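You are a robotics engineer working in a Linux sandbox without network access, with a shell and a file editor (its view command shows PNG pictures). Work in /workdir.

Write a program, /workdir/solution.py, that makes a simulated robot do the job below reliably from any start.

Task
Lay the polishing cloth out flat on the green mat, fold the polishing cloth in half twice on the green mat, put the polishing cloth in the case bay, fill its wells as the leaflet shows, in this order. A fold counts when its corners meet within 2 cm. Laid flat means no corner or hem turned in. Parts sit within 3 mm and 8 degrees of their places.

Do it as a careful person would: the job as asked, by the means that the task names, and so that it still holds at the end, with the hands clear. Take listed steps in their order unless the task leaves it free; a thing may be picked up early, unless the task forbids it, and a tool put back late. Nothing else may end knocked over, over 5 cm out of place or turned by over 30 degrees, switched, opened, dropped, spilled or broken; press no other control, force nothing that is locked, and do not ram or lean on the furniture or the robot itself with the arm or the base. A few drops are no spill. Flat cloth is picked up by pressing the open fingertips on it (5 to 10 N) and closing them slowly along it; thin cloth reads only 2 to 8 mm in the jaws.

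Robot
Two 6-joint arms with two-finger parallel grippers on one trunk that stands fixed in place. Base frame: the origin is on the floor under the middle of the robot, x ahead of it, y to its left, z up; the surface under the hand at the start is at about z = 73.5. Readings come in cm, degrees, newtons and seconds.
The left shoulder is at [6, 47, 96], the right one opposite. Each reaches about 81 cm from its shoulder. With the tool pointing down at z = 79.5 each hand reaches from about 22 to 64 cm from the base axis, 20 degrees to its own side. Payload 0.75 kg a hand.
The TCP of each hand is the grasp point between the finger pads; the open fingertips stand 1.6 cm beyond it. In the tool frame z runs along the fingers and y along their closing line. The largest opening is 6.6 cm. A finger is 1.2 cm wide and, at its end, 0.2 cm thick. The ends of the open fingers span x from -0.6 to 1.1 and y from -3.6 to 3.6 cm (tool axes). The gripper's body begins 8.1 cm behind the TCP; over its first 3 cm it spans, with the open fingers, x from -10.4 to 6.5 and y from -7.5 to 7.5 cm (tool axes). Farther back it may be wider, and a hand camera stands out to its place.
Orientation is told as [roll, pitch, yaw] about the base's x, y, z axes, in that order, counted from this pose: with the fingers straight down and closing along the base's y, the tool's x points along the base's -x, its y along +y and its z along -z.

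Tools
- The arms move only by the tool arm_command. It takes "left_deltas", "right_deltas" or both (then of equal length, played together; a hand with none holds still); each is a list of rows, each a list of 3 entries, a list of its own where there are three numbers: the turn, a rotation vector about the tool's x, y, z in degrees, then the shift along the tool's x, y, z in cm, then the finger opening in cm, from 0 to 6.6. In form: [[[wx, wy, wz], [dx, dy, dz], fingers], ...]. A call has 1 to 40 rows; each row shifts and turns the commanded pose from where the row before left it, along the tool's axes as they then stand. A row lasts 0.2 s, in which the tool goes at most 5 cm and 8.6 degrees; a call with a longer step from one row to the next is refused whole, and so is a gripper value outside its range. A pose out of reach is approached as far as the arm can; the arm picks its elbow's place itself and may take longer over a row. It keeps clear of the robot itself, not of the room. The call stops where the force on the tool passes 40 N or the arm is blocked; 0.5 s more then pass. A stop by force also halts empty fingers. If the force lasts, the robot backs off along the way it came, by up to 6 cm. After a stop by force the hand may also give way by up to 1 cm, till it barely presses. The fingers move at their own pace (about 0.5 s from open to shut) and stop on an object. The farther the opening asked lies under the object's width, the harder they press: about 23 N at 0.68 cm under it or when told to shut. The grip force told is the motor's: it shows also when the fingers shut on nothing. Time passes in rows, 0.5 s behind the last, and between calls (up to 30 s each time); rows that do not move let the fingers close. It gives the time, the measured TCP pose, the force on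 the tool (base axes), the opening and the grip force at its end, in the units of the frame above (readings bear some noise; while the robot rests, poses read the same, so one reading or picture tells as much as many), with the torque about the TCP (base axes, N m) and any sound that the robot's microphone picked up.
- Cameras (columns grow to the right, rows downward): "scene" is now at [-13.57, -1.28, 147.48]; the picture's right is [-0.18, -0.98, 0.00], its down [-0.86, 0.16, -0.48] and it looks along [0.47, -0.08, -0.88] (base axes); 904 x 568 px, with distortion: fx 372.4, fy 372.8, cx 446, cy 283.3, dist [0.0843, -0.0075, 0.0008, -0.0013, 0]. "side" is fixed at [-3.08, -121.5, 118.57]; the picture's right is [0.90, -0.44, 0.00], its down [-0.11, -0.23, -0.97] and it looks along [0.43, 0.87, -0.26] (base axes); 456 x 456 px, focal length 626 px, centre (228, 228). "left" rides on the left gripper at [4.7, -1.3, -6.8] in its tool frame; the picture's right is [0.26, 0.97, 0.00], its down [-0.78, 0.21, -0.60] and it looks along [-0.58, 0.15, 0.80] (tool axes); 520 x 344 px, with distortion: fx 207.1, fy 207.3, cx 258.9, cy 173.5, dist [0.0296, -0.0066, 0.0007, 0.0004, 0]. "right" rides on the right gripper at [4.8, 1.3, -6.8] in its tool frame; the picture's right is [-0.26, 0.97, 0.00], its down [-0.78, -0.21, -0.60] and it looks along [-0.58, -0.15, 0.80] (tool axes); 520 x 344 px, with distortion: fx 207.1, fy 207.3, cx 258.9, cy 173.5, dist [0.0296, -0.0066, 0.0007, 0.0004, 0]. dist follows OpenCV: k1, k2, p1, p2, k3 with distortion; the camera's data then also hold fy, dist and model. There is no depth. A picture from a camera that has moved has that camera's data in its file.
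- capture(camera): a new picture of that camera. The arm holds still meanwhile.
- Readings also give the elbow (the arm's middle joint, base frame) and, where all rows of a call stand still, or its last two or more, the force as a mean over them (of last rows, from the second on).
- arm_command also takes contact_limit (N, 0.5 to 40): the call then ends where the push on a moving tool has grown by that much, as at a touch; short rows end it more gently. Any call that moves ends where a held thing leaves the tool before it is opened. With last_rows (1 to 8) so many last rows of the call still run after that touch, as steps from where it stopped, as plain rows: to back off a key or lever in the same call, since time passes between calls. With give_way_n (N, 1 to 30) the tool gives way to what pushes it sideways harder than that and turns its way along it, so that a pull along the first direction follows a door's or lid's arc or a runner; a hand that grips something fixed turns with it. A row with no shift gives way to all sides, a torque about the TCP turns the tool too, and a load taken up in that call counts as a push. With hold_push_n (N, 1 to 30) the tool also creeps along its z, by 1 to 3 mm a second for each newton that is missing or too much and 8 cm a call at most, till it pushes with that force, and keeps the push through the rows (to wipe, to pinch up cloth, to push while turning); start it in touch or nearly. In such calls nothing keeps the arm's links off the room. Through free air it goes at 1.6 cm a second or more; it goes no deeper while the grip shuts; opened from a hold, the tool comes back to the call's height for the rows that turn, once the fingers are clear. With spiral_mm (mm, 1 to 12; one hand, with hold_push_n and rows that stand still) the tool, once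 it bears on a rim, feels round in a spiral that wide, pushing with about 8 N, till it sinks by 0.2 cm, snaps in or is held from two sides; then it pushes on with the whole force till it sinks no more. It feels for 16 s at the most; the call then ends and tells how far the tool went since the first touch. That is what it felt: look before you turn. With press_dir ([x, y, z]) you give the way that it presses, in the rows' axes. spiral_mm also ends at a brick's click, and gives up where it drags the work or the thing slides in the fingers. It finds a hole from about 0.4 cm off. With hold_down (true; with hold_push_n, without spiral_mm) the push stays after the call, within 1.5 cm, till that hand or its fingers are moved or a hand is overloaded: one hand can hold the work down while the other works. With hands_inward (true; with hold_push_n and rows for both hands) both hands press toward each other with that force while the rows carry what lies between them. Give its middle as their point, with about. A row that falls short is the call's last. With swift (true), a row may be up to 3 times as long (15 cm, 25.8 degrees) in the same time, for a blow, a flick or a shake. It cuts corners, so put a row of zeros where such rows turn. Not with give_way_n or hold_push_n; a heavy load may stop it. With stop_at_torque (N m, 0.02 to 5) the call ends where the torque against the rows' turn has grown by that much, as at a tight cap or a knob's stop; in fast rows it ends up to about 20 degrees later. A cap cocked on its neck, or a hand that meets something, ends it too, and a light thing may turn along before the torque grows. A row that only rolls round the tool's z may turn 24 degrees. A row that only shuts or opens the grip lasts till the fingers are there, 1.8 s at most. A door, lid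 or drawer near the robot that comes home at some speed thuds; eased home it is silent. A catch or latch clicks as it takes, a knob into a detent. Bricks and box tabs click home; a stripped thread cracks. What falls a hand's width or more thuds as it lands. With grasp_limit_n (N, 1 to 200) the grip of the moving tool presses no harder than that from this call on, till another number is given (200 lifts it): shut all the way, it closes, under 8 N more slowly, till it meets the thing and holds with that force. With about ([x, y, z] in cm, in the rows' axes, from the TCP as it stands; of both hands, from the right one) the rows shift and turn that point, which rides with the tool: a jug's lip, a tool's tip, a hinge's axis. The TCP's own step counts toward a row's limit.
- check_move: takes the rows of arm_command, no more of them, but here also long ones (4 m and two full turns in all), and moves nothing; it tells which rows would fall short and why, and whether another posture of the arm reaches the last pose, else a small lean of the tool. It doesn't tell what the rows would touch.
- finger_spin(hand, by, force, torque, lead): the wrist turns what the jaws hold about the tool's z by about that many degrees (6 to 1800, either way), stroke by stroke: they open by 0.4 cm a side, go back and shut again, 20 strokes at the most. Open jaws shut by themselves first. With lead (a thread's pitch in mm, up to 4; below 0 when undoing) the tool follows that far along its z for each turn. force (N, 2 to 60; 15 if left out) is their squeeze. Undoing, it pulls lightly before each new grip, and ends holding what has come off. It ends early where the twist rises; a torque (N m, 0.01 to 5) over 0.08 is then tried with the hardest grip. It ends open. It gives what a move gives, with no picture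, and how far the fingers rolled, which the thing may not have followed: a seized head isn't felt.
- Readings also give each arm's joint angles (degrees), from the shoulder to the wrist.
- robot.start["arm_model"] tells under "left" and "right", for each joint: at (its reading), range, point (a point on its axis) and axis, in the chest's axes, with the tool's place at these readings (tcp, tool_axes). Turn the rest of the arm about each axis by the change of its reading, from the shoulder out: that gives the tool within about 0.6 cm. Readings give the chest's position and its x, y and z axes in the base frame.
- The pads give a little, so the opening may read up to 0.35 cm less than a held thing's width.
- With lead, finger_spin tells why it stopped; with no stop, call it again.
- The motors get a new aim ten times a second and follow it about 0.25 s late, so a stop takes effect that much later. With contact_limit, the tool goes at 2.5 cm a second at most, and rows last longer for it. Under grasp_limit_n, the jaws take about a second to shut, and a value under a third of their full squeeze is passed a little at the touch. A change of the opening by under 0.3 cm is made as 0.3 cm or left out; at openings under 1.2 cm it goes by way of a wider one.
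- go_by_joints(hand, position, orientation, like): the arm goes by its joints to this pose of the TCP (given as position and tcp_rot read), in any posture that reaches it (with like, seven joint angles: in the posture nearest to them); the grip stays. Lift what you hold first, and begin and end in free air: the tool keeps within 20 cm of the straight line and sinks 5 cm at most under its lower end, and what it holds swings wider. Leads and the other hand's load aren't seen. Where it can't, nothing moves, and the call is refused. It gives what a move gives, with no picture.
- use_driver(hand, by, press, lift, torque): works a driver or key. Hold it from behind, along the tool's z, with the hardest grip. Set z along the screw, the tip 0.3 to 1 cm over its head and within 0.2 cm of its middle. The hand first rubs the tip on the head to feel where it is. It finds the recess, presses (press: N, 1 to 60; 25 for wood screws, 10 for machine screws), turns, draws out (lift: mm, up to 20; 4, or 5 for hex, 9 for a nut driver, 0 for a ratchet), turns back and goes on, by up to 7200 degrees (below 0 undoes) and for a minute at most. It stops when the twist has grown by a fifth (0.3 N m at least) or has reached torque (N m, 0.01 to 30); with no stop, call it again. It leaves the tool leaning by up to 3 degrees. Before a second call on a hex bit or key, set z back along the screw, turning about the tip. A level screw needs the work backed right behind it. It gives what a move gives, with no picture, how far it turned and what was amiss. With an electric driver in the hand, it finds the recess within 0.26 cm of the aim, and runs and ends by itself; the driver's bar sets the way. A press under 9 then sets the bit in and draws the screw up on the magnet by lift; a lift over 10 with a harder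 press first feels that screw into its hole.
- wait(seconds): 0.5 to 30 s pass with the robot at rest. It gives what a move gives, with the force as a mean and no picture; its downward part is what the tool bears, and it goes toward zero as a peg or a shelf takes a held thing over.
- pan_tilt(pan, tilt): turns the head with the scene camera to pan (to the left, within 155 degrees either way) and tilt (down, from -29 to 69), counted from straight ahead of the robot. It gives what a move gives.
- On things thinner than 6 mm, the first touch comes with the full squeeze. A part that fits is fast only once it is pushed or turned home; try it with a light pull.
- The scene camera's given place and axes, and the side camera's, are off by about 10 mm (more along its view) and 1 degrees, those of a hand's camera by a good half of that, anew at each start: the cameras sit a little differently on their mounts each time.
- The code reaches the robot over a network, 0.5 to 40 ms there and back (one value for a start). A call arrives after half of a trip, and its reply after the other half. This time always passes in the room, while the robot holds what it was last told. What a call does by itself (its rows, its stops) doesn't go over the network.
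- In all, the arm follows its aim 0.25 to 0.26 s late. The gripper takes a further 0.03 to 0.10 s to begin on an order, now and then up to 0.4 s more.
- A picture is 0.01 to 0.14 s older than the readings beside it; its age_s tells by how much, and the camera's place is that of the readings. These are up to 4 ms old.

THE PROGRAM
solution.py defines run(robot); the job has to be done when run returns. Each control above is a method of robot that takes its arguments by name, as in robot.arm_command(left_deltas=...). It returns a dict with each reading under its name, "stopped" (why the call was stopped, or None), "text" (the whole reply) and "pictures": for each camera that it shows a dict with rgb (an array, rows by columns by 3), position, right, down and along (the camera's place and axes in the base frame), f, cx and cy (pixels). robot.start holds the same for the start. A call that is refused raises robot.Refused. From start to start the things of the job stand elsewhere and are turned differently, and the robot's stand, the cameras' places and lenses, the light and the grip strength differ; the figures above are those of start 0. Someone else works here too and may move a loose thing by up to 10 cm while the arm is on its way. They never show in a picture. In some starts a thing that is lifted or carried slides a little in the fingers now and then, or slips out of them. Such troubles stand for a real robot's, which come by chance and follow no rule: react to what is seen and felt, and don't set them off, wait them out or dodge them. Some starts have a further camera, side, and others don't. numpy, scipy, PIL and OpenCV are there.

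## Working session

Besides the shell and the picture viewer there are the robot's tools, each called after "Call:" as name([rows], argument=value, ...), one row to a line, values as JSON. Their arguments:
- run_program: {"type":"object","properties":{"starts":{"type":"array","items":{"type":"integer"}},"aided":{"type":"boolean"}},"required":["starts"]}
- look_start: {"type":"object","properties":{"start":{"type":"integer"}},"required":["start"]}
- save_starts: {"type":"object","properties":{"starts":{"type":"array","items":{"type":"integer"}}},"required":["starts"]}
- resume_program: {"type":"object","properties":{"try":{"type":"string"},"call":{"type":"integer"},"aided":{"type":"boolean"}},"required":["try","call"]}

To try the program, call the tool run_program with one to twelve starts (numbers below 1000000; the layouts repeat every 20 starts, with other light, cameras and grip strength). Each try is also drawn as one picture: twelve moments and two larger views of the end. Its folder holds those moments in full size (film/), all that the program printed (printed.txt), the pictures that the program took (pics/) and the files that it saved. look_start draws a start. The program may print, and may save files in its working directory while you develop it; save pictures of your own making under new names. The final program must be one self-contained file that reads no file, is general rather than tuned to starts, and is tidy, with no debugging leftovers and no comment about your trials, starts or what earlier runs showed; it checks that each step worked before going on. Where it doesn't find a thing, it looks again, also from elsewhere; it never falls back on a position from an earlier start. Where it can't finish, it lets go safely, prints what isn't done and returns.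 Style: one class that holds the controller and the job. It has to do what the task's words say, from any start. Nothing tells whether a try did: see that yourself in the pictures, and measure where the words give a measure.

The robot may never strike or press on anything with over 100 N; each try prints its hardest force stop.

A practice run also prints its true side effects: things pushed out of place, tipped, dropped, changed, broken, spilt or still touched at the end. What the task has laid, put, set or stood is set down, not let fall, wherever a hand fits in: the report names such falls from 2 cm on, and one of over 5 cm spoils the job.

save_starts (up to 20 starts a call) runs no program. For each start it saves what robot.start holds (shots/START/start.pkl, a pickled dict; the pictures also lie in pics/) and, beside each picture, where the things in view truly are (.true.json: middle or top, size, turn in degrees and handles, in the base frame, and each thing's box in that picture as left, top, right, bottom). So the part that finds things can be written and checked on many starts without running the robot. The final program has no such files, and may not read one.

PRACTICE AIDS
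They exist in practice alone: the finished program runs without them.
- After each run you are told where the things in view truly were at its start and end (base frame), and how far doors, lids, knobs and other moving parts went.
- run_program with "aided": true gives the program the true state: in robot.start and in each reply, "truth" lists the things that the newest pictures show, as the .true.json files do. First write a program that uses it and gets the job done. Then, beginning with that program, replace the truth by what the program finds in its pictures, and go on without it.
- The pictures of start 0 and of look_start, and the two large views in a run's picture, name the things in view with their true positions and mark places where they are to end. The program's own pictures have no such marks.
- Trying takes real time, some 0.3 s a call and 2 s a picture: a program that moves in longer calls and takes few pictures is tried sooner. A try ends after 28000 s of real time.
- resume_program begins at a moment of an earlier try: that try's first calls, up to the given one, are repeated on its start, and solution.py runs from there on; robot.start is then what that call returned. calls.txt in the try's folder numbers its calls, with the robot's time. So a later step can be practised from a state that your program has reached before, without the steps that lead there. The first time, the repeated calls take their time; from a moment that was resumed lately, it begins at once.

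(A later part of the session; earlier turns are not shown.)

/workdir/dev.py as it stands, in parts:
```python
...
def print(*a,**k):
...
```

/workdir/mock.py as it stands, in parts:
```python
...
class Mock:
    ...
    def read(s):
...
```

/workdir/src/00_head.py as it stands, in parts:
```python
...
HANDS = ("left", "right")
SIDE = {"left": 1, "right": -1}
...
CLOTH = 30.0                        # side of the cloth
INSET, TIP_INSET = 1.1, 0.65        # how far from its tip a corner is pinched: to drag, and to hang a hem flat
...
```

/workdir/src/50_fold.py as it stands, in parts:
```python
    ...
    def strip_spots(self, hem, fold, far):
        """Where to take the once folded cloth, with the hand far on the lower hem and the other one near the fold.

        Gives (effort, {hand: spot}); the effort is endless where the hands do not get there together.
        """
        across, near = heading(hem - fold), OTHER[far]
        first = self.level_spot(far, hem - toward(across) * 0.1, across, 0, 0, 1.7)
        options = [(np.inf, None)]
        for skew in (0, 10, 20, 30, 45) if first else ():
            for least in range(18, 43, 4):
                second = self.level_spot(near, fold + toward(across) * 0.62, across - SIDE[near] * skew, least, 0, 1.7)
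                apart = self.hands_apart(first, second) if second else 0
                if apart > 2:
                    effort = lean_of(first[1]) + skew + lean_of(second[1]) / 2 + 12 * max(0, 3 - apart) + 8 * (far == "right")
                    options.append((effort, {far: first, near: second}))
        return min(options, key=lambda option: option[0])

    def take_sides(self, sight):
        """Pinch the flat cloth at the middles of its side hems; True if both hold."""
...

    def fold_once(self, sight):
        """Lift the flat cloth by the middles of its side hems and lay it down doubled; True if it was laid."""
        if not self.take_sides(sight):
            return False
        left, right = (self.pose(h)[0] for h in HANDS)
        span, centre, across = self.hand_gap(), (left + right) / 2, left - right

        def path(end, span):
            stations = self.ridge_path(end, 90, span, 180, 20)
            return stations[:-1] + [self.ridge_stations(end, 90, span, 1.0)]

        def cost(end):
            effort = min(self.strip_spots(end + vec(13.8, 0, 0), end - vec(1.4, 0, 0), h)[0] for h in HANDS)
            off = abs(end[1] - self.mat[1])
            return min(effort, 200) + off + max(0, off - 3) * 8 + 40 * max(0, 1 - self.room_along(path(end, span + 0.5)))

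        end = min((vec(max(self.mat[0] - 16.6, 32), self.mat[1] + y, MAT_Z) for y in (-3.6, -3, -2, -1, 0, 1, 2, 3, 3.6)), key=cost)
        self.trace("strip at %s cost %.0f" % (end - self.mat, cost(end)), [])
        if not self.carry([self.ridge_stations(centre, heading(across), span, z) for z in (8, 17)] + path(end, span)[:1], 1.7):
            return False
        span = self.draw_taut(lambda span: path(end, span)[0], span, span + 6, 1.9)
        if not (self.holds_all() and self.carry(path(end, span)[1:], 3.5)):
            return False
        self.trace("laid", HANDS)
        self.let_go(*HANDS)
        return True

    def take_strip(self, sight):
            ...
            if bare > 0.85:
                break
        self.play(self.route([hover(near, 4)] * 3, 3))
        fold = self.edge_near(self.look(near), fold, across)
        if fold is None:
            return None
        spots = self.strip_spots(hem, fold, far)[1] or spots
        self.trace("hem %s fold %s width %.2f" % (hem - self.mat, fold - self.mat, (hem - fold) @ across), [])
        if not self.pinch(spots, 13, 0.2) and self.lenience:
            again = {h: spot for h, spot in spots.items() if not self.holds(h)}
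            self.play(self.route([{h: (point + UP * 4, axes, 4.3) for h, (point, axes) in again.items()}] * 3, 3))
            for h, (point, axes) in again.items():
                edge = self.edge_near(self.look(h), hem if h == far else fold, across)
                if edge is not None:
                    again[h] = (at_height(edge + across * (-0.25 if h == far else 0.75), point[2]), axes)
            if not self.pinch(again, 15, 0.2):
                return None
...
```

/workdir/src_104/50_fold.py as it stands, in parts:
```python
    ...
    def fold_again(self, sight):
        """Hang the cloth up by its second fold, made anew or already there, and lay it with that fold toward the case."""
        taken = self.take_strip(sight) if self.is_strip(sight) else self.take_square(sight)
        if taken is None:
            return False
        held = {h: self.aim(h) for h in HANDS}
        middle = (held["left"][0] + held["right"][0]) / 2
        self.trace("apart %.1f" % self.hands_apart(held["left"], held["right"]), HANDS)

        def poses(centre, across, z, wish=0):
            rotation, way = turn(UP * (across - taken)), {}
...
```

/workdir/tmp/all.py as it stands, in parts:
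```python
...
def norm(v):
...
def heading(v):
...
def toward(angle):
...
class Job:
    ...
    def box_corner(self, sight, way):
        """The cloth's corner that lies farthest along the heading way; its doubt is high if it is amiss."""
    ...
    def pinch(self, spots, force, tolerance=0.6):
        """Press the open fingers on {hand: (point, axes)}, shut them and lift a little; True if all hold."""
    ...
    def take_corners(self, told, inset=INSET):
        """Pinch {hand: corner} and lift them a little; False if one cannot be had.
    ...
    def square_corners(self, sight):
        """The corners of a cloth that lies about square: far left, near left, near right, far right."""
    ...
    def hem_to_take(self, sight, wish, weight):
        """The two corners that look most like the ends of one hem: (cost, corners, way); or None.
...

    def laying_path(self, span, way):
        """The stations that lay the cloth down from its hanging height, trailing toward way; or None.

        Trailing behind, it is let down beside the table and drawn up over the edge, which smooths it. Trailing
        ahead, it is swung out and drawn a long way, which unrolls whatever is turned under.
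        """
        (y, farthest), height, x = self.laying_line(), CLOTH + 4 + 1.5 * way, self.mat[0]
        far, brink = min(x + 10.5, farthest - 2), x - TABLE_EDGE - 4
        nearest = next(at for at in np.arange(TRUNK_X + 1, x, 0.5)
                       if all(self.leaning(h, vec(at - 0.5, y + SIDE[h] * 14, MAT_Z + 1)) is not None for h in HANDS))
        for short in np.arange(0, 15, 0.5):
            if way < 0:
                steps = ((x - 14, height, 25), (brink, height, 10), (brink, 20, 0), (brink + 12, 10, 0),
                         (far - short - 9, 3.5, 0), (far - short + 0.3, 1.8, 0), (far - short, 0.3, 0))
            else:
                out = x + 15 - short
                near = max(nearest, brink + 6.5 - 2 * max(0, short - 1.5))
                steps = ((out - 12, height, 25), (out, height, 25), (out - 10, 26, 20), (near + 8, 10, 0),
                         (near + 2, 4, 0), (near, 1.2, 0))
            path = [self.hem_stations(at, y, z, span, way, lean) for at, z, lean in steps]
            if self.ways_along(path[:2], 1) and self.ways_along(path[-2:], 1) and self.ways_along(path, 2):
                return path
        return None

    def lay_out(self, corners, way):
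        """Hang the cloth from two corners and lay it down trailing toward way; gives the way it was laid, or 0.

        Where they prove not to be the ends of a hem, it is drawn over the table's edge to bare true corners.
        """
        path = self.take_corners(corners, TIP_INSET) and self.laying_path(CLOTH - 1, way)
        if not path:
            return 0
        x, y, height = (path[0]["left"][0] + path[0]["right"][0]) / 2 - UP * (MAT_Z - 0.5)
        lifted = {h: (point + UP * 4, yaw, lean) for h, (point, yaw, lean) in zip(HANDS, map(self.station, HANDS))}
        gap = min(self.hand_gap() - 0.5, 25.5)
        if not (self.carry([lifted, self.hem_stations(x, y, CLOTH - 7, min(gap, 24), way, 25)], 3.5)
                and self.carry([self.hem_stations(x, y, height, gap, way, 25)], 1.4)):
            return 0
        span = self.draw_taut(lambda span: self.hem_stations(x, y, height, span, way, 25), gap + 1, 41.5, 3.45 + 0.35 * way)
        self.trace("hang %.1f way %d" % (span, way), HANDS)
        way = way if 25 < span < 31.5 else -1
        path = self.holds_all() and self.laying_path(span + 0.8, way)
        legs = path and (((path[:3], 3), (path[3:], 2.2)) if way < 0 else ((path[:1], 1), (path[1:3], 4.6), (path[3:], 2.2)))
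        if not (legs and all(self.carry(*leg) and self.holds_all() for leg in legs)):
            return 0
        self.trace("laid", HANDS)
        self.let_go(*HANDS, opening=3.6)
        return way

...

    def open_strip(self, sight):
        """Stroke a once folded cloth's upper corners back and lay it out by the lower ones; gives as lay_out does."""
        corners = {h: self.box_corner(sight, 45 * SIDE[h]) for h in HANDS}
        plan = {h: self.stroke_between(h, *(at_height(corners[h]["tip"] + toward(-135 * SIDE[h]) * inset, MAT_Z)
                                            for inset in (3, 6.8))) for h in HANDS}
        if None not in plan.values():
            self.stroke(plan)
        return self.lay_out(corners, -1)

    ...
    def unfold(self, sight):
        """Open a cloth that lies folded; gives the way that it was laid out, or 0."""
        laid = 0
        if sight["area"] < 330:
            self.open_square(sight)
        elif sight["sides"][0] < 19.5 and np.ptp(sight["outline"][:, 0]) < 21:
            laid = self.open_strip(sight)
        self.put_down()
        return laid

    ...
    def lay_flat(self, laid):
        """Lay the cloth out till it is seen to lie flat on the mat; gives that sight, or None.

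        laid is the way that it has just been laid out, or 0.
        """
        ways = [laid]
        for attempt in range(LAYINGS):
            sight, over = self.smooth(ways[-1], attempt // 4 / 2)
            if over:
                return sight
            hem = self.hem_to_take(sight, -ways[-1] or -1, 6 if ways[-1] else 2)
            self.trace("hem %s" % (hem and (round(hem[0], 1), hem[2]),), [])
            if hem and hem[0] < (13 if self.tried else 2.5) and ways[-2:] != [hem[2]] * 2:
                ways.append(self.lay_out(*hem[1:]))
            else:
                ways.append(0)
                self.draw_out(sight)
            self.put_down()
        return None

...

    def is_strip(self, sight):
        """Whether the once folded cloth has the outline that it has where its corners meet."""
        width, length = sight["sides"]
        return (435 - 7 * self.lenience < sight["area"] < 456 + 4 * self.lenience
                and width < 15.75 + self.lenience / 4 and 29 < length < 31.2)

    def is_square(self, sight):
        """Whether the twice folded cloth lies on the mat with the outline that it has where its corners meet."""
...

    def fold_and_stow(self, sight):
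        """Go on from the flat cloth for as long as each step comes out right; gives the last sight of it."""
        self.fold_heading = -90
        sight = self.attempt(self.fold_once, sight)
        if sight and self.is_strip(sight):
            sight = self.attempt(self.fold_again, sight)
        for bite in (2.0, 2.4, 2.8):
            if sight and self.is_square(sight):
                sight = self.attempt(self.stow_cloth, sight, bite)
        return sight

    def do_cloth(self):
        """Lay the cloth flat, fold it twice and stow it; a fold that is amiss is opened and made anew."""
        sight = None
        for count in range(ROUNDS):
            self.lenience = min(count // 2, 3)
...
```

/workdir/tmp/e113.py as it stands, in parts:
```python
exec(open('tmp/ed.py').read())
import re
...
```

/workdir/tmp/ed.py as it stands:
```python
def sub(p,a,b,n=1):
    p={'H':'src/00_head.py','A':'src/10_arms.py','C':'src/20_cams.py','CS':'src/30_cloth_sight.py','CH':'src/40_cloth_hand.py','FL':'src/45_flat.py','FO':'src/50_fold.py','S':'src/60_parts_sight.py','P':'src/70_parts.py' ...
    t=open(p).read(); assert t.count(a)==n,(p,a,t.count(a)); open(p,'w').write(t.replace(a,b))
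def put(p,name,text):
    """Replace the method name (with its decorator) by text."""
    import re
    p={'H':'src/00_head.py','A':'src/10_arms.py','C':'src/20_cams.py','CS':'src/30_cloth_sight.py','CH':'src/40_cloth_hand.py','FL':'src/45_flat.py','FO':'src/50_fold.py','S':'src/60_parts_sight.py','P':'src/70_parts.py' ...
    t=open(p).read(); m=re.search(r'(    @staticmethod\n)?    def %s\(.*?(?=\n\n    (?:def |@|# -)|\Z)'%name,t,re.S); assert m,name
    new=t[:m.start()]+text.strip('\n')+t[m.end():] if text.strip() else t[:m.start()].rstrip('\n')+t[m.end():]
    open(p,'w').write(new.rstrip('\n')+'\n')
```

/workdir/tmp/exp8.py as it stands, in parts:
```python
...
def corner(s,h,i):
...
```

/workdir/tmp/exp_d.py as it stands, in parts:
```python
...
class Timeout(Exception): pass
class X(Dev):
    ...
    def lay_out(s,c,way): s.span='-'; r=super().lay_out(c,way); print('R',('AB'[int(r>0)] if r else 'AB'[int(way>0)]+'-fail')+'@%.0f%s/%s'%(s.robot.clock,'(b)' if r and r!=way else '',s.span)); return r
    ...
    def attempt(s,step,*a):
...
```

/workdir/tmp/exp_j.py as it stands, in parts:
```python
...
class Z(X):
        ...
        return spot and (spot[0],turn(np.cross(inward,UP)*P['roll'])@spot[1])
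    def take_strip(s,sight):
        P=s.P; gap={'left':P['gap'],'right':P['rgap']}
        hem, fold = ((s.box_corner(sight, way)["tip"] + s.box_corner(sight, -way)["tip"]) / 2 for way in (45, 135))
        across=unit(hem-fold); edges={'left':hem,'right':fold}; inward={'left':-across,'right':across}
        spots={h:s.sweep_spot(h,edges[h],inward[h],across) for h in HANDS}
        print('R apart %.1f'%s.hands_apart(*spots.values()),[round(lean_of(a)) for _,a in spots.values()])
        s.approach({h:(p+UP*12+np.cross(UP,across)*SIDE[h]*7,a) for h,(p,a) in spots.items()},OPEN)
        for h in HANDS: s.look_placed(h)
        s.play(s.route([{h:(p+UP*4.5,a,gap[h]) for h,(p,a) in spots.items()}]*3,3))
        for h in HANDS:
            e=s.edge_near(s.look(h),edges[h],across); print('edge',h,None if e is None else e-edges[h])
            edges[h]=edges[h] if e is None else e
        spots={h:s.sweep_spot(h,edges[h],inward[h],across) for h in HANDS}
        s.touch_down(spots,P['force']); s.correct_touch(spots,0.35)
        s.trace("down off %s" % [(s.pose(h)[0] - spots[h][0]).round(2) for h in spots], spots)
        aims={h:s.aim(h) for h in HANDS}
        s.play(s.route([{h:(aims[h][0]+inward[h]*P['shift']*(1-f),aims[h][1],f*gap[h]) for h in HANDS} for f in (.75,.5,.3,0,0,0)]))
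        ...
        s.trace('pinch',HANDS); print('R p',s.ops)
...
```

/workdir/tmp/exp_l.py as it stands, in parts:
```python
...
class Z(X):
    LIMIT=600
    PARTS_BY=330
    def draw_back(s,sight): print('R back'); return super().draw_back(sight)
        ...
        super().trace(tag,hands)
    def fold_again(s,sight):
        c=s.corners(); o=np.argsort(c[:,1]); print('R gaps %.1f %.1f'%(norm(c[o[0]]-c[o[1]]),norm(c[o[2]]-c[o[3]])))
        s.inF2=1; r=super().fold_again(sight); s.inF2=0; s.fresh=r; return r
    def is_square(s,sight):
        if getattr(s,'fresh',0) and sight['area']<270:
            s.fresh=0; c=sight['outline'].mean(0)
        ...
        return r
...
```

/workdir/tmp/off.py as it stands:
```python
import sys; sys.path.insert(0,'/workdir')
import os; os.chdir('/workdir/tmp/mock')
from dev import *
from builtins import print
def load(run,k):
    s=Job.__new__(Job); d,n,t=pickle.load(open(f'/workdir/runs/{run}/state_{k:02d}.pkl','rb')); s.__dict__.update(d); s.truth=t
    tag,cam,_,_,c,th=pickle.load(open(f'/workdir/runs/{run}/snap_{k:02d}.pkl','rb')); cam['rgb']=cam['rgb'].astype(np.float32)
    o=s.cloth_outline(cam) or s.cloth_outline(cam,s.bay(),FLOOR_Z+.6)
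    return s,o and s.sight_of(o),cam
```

View /workdir/tmp/m.png

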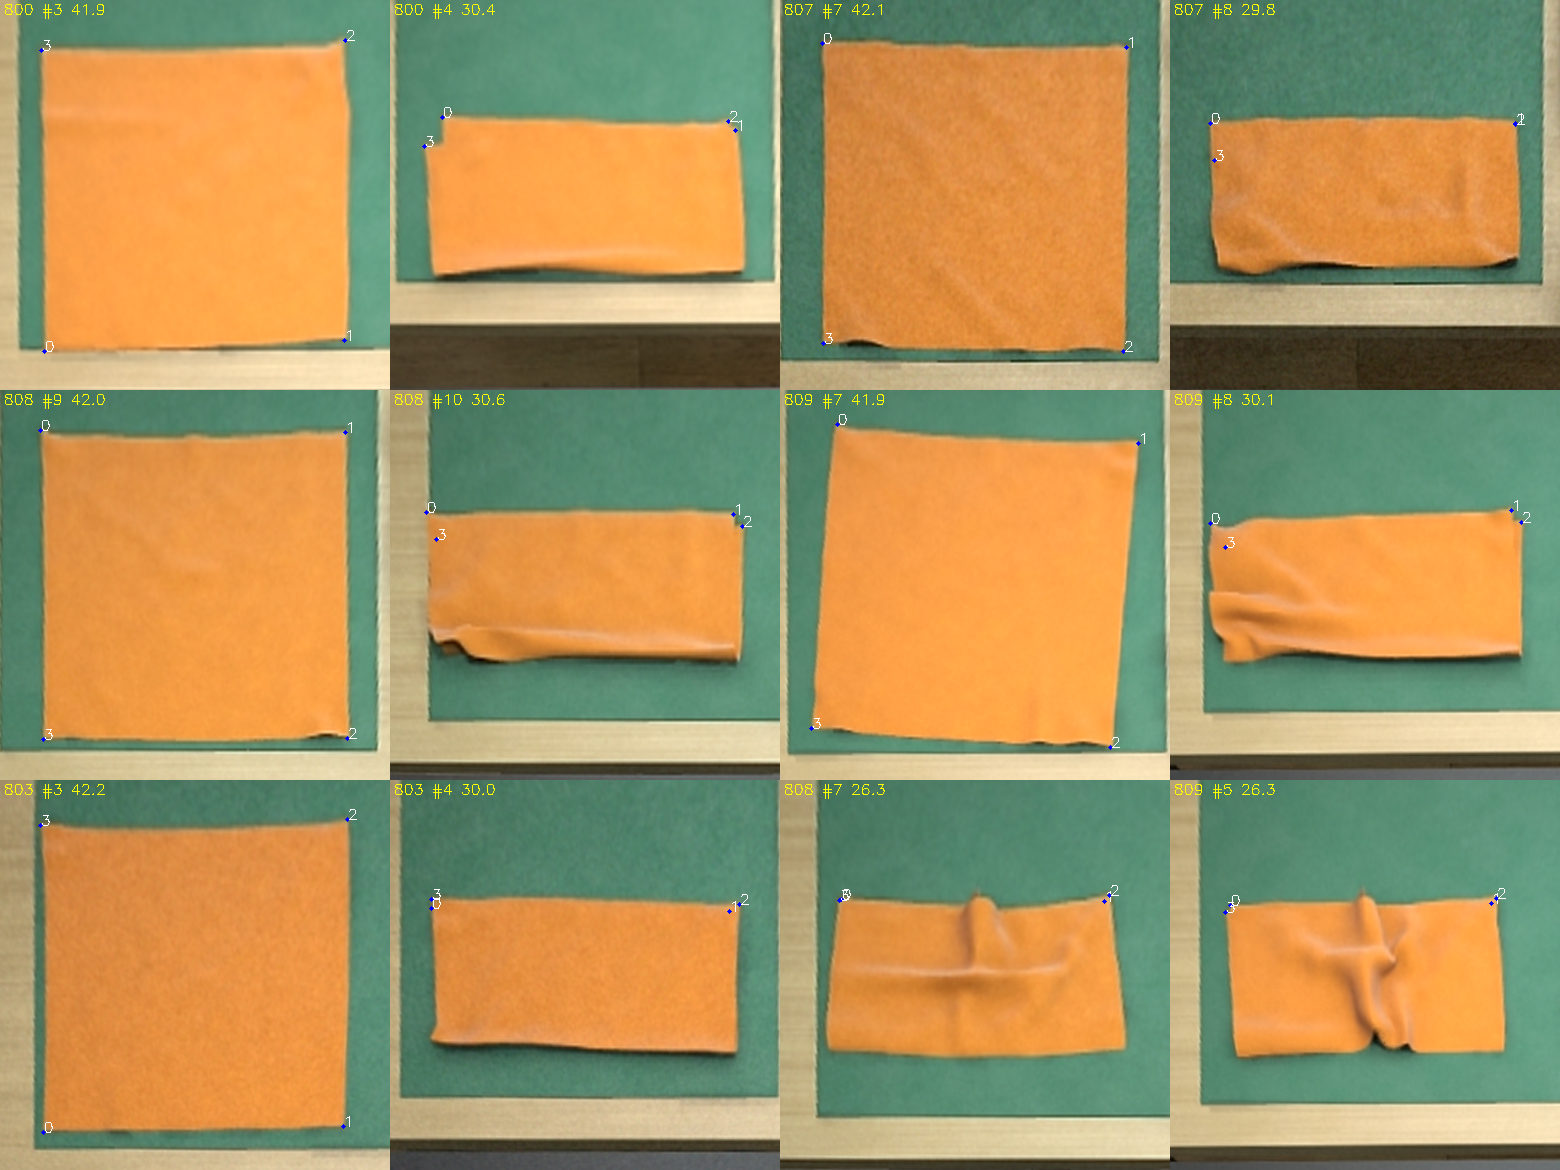

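```bash
cd /workdir && cat > tmp/ds2.py <<'E'
exec(open('/workdir/tmp/off.py').read())
import re
rows=[]
for f in sorted(glob.glob('/workdir/runs/1[012][0-9]_*/log.txt')):
    run=f.split('/')[3]
    if int(run[:3])<107: continue
    for m in re.finditer(r'R (fold_once|relay_strip) True.*#(\d+)',open(f,errors='ignore').read()):
        k=int(m.group(2)); s,g,cam=load(run,k)
        if g is None: continue
        c=pickle.load(open(f'/workdir/runs/{run}/snap_{k:02d}.pkl','rb'))[4]
        if c is None or 111<int(run[:3])<119: continue
        o=np.argsort(c[:,1]); gap=max(norm(c[o[0]]-c[o[1]]),norm(c[o[2]]-c[o[3]]))
        cs=s.square_corners(g); t=np.array([x['tip'] for x in cs])
        rows.append((gap,run,m.group(1)[:5],k,'a%.0f %.1f %.1f'%(g['area'],*g['sides']),np.round([x['angle'] for x in cs]),np.round([x['blunt'] for x in cs],1),'ends',norm(t[[0,3]]-t[[1,2]]).round(1),'run %.0f'%min(min(x['runs']) for x in cs)))
print(len(rows))
for r in sorted(rows,key=lambda r:r[0]):
    a=r[5]; odd=a.max()>99 or r[6].max()>.65 or not 435<float(r[4].split()[0][1:])<456 or r[8].min()<14 or float(r[4].split()[2])>30.8
    if r[0]>1.25 or odd: print('%.2f'%r[0],*r[1:],'ODD' if odd else '')
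E
python3 tmp/ds2.py
```

```text
94
0.73 109_start670 fold_ 4 a442 15.0 30.4 [ 92.  87. 103.  94.] [0.  0.4 0.3 0.2] ends [14.9 13.6] run 11 ODD
0.81 109_start670 fold_ 8 a435 15.1 30.5 [91. 88. 99. 93.] [0.1 0.4 0.2 0.1] ends [15.1 12.9] run 14 ODD
0.86 109_start663 fold_ 5 a451 15.4 30.5 [ 90.  90. 101.  94.] [0.3 0.4 0.2 0.4] ends [15.1 13.8] run 14 ODD
0.91 109_start662 fold_ 4 a435 14.8 30.2 [88. 93. 86. 84.] [0.4 0.3 0.3 0.3] ends [14.3 14.8] run 16 ODD
0.93 120_start811 fold_ 7 a440 15.2 30.5 [84. 94. 87. 88.] [0.4 0.3 0.3 0.8] ends [15.  14.8] run 7 ODD
0.99 107_start605 fold_ 7 a443 15.1 30.5 [81. 85. 92. 86.] [0.4 0.5 0.5 0.8] ends [15.3 14.1] run 15 ODD
1.07 109_start663 fold_ 11 a450 15.5 30.8 [ 86.  89. 108.  91.] [0.4 0.4 0.5 0.2] ends [15.5 13.3] run 6 ODD
1.07 120_start803 fold_ 4 a431 14.9 30.2 [85. 90. 87. 88.] [0.4 0.3 0.4 0.2] ends [14.3 14.7] run 11 ODD
1.12 107_start613 fold_ 6 a433 15.2 29.7 [87. 85. 85. 92.] [0.4 0.5 0.4 0.1] ends [15.  14.4] run 6 ODD
1.14 111_start717 fold_ 4 a421 14.7 30.0 [90. 97. 87. 89.] [0.5 0.6 0.4 0.2] ends [13.  14.6] run 7 ODD
1.20 120_start800 fold_ 10 a447 15.1 30.7 [84. 88. 92. 90.] [0.4 0.6 0.4 0.7] ends [15.2 14. ] run 15 ODD
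1.22 107_start613 fold_ 10 a442 15.1 30.7 [ 89.  95. 102.  92.] [0.1 0.3 0.3 0.4] ends [14.8 13.7] run 13 ODD
1.30 108_start638 fold_ 4 a447 15.5 30.2 [85. 87. 90. 99.] [0.3 0.5 0.4 0.1] ends [15.6 14.2] run 9 
1.40 110_start690 fold_ 4 a432 14.9 30.2 [92. 85. 84. 92.] [0.4 0.5 0.4 0.3] ends [14.9 14.4] run 11 ODD
1.51 107_start607 fold_ 13 a451 15.2 31.2 [87. 89. 99. 97.] [0.4 0.4 0.3 0.5] ends [15.1 13.5] run 11 ODD
1.99 107_start609 fold_ 8 a446 15.1 31.2 [ 92.  91.  93. 114.] [0.1 0.4 0.4 0.3] ends [14.8 12.9] run 1 ODD
2.12 111_start711 fold_ 5 a439 15.2 30.8 [133.  81.  98.  89.] [0.1 0.6 0.3 0.6] ends [14.8 15.1] run 1 ODD
2.20 111_start707 fold_ 4 a449 15.4 30.3 [92. 89. 92. 89.] [0.2 0.4 0.4 0.4] ends [15.4 14.8] run 15 
2.23 109_start664 fold_ 8 a446 15.1 31.1 [ 91.  91. 101. 132.] [0.4 0.3 0.4 0.1] ends [14.8 11.8] run 4 ODD
2.42 120_start808 fold_ 10 a431 14.7 30.7 [ 88. 119.  93. 103.] [0.3 0.3 0.4 0.6] ends [13.1 14.2] run 1 ODD
3.03 120_start809 fold_ 8 a415 14.4 30.8 [110. 103.  93. 100.] [0.1 0.3 0.3 0.4] ends [13.  14.3] run 1 ODD
3.33 120_start800 fold_ 4 a452 15.6 31.1 [117.  91.  91.  94.] [0.1 0.4 0.5 0.5] ends [15.7 14.8] run 1 ODD
3.55 107_start603 fold_ 12 a415 14.3 30.7 [ 92. 122.  99.  91.] [0.1 0.2 0.4 0.3] ends [13.2 12.9] run 5 ODD
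3.55 109_start669 fold_ 5 a441 15.2 31.3 [118. 112.  90. 118.] [0.1 0.3 0.5 0.2] ends [14.6 14.7] run 1 ODD
3.55 108_start626 fold_ 5 a447 15.9 31.1 [117.  84.  91.  95.] [0.1 0.5 0.4 0.6] ends [16.2 14.5] run 1 ODD
3.62 120_start807 fold_ 8 a433 15.2 30.2 [ 90. 111. 104.  95.] [0.3 0.2 0.3 0.4] ends [14.4 13.6] run 5 ODD
3.77 110_start696 fold_ 7 a454 16.3 31.1 [121.  82.  90.  87.] [0.  0.6 0.4 0.8] ends [16.7 14.9] run 1 ODD
5.95 107_start617 fold_ 14 a422 15.1 30.2 [88. 96. 98. 97.] [0.1 0.4 0.4 0.3] ends [13.7 13.4] run 6 ODD
6.41 107_start617 fold_ 8 a422 15.0 29.8 [ 90. 100.  91.  92.] [0.1 0.3 0.5 0.3] ends [13.4 13.8] run 7 ODD
7.04 109_start660 fold_ 7 a431 14.8 30.7 [ 88. 107.  91. 102.] [0.1 0.2 0.5 0.5] ends [12.6 14.4] run 6 ODD
8.68 107_start614 fold_ 13 a471 17.2 33.2 [ 87. 119. 102.  91.] [0.5 0.2 0.3 0.2] ends [14.  16.9] run 5 ODD
```

```bash
cd /workdir && cat > tmp/e1.py <<'E'
exec(open('tmp/ed.py').read())
sub('FO','''    def fold_once(self, sight):
        """Lift the flat cloth by the middles of its side hems and lay it down doubled; True if it was laid."""
        if not self.take_sides(sight):
            return False
        left, right''','''    def fold_once(self, sight):
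        """Lift the flat cloth by the middles of its side hems and lay it down doubled; True if it was laid."""
        return self.take_sides(sight) and self.lay_doubled()

    def lay_strip_anew(self, sight):
        """Hang the once folded cloth up by the ends of its fold, which takes out pleats, and lay it down again."""
        if not self.take_corners({h: self.box_corner(sight, 135 * SIDE[h]) for h in HANDS}, TIP_INSET):
            return False
        for h in HANDS:
            self.grip_turn[h] += 45 * SIDE[h]
        return self.lay_doubled()

    def lay_doubled(self):
        """Lift the ends of the first fold and lay the cloth down with both halves trailing ahead."""
        left, right''')
a=open('src/50_fold.py').read(); i=a.index('        if not self.pinch(spots, 13, 0.2) and self.lenience:'); j=a.index('    def fold_again')
a=a[:i]+'''        both_layers = self.pinch(spots, 13, 0.2) and self.reading[near + "_opening"] > 0.215 - self.lenience / 100
        return heading(across) if both_layers else None

'''+a[j:]
open('src/50_fold.py','w').write(a)
sub('FO','toward(across) * 0.62','toward(across) * 0.53')
put('J','is_strip','''    def is_strip(self, sight):
        """Whether the once folded cloth has the outline that it has where its corners meet."""
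        width, length = sight["sides"]
        return (428 < sight["area"] < 456 + 4 * self.lenience and width < 15.75 + self.lenience / 4
                and 29 < length < 30.95 + self.lenience / 10
                and max(corner["angle"] for corner in self.square_corners(sight)) < 104 + 2 * self.lenience)
''')
put('J','fold_and_stow','''    def fold_and_stow(self, sight):
        """Go on from the flat cloth for as long as each step comes out right; gives the last sight of it."""
        self.fold_heading, steps = -90, []
        sight = self.attempt(self.fold_once, sight)
        while sight and self.is_doubled(sight) and len(steps) < 12:
            step = self.fold_again if self.is_strip(sight) else self.lay_strip_anew
            if steps[-2:] == [step, step]:
                break
            steps.append(step)
            sight = self.attempt(step, sight)
        for bite in (2.0, 2.4, 2.8):
            if sight and self.is_square(sight):
                sight = self.attempt(self.stow_cloth, sight, bite)
        return sight
''')
sub('FL','''        elif sight["sides"][0] < 19.5 and np.ptp(sight["outline"][:, 0]) < 21:''','''        elif self.is_doubled(sight):''')
sub('FL','''    def open_strip(self''','''    @staticmethod
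    def is_doubled(sight):
        """Whether the cloth lies folded once, however rumpled, with its fold from left to right."""
        return sight["area"] > 330 and sight["sides"][0] < 19.5 and np.ptp(sight["outline"][:, 0]) < 21

    def open_strip(self''')
# overhang only for an open cloth
sub('FL','''    def laying_path(self, span, way):''','''    def laying_path(self, span, way, brim):''')
sub('FL','''which unrolls whatever is turned under.
''','''which unrolls whatever is turned under; the held hem may
        end up to brim beyond the table's edge.
''')
sub('FL','near = max(nearest, brink + 6.5 - 2 * max(0, short - 1.5))','near = max(nearest, brink + max(6.5 - 2 * max(0, short - 1.5), 4 - brim))')
sub('FL','def lay_out(self, corners, way):','def lay_out(self, corners, way, brim=0):')
sub('FL','self.laying_path(CLOTH - 1, way)','self.laying_path(CLOTH - 1, way, brim)')
sub('FL','self.laying_path(span + 0.8, way)','self.laying_path(span + 0.8, way, brim)')
sub('FL','ways.append(self.lay_out(*hem[1:]))','ways.append(self.lay_out(*hem[1:], np.clip((sight["area"] - 550) / 25, -2, 7)))')
E
python3 tmp/e1.py && sed -i 's/def lay_out(s,c,way): s.span=.-.; r=super().lay_out(c,way)/def lay_out(s,c,way,*a): s.span="-"; r=super().lay_out(c,way,*a)/; s/if n==.fold_once.: c=c\[np/if n in ("fold_once","lay_strip_anew"): c=c[np/' tmp/exp_d.py && grep -n "lay_out\|fold1" tmp/exp_d.py | cut -c1-150; python3 - <<'E'
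a=open('/workdir/tmp/exp_l.py').read()
a=a.replace("LIMIT=600","LIMIT=470").replace("PARTS_BY=330","PARTS_BY=0")
a=a.replace("    def is_square(s,sight):\n","""    FORCE=1
    def take_strip(s,sight):
        r=super().take_strip(sight); s.FORCE-=1
        return None if s.FORCE>=0 else r
    def lay_strip_anew(s,sight):
        if s.robot.clock>s.LIMIT0: raise Timeout()
        return super().lay_strip_anew(sight)
    LIMIT0=470
    def is_square(s,sight):
""")
open('/workdir/tmp/exp_m.py','w').write(a)
E
cp tmp/exp_m.py solution.py; START=800 timeout 300 python3 mock.py 120_start809 3,4,5,4,4,5,4,4; grep -a "^R\|strip at" tmp/mock/log.txt | cut -c1-200 | head -30; grep -a "laid t" runs/120_start805/log.txt | cut -c1-200;  grep -a -B1 "hem (" runs/120_start805/log.txt | cut -c1-200
```

```text
23:    def lay_out(s,c,way,*a): s.span="-"; r=super().lay_out(c,way,*a); print('R',('AB'[int(r>0)] if r else 'AB'[int(way>0)]+'-fail')+'@%.0f%s/%s'%(s
32:        if n in ("fold_once","lay_strip_anew"): c=c[np.argsort(c[:,1])]; print('fold1 gaps',norm(c[0]-c[1]).round(1),norm(c[2]-c[3]).round(1))
552 calls; 142 lines
no traceback
R flat@3 a866 lnrf [29.6 29.4 29.2 29.6] diag [41.4 42. ] z [0.2 0.1 0.2 0.4] top 0.6 over 0.5 #0
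[24] strip at [-12.11   2.     0.  ] cost 25 t=20
R fold_once True 0.20/0.20 a442 [15.1 30.3]  @31 #1
R gaps 0.7 0.4
R p l0.20 r0.20
R fold_again False 0.20/0.20 a387 [15.7 26.9]  @96 #2
[129] strip at [-12.11   2.     0.  ] cost 25 t=115
R lay_strip_anew True 0.20/0.20 a442 [15.1 30.3]  @128 #3
R gaps 0.7 0.4
R p l0.20 r0.20
R fold_again False 0.20/0.20 a442 [15.1 30.3]  @193 #4
R gaps 0.7 0.4
R p l0.20 r0.20
R fold_again False 0.20/0.20 a387 [15.7 26.9]  @258 #5
[308] strip at [-12.11   3.     0.  ] cost 25 t=277
R lay_strip_anew True 0.20/0.20 a442 [15.1 30.3]  @290 #6
R gaps 0.7 0.4
R p l0.20 r0.20
R fold_again False 0.20/0.20 a442 [15.1 30.3]  @355 #7
R gaps 0.7 0.4
R p l0.20 r0.20
R fold_again False 0.20/0.20 a442 [15.1 30.3]  @420 #8
R unfold-strip
R A@463/26.8
R B@498/27.0
R timeout
[86] laid t=110.5 | l at [-0.2 15.8  0.5] lag [ 0.2  0.9 -0.2] yaw 45 lean 1 F [-10.9, 1.7, 4.1] op 0.15 gf 26.2 | r at [ -0.6 -15.7   0.7] lag [ 0.6 -0.9 -0.4] yaw 135 lean 30 F [-5.4, -4.4, 3.7] op 
[190] laid t=243.8 | l at [-30.5  12.8   1.5] lag [-0.8  0.6 -0.3] yaw -46 lean 2 F [2.3, -5.6, 3.1] op 0.13 gf 26.5 | r at [-31.1 -15.4   2.2] lag [-0.2 -1.2 -1. ] yaw 46 lean 3 F [1.8, 5.1, 2.2] op 
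[290] laid t=369.6 | l at [-16.5  10.1   1.1] lag [-0.1 -0.2 -0.1] yaw -90 lean 0 F [-7.1, 2.3, 3.6] op 0.26 gf 11.2 | r at [-16.6 -16.6   1.5] lag [-0.  -0.5 -0.5] yaw 91 lean 1 F [-8.1, -12.6, 2.9] 
[392] laid t=492.6 | l at [-30.7  12.8   1.8] lag [-0.7  0.6 -0.6] yaw -45 lean 2 F [1.2, -4.2, 3.5] op 0.16 gf 25.4 | r at [-31.1 -15.9   2.1] lag [-0.2 -0.7 -0.9] yaw 46 lean 2 F [1.9, 3.5, 2.7] op 
[38] flat? area 461 hems [37.4 19.1 37.6 18.1] angles [90. 83. 35. 90.] blunt [4.  0.3 1.4 4. ] over 6.3 t=54.4
[38] hem (np.float64(2.0), np.float64(-1.0)) t=54.4
--
[154] flat? area 746 hems [29.5 28.5 29.2 27. ] angles [90. 89. 95. 89.] blunt [4.  0.3 0.3 0.1] over 4.0 t=198.7
[154] hem (np.float64(2.0), np.float64(1.0)) t=198.7
--
[359] flat? area 407 hems [28.4 15.5 27.  14.6] angles [86. 88. 90. 95.] blunt [0.4 0.5 0.5 0.3] over 0.2 t=450.7
[359] hem (np.float64(5.3), np.float64(1.0)) t=450.7
```

```bash
cd /workdir && python3 - <<'E'
exec(open('tmp/ed.py').read())
sub('FL','''            hem = self.hem_to_take(sight, -ways[-1] or -1, 6 if ways[-1] else 2)
''','''            hem = None if self.is_doubled(sight) else self.hem_to_take(sight, -ways[-1] or -1, 6 if ways[-1] else 2)
''')
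E
START=800 timeout 300 python3 mock.py 120_start809 1,2,3,4,5,4,4,5,4,4
```

```text
590 calls; 149 lines
no traceback
```

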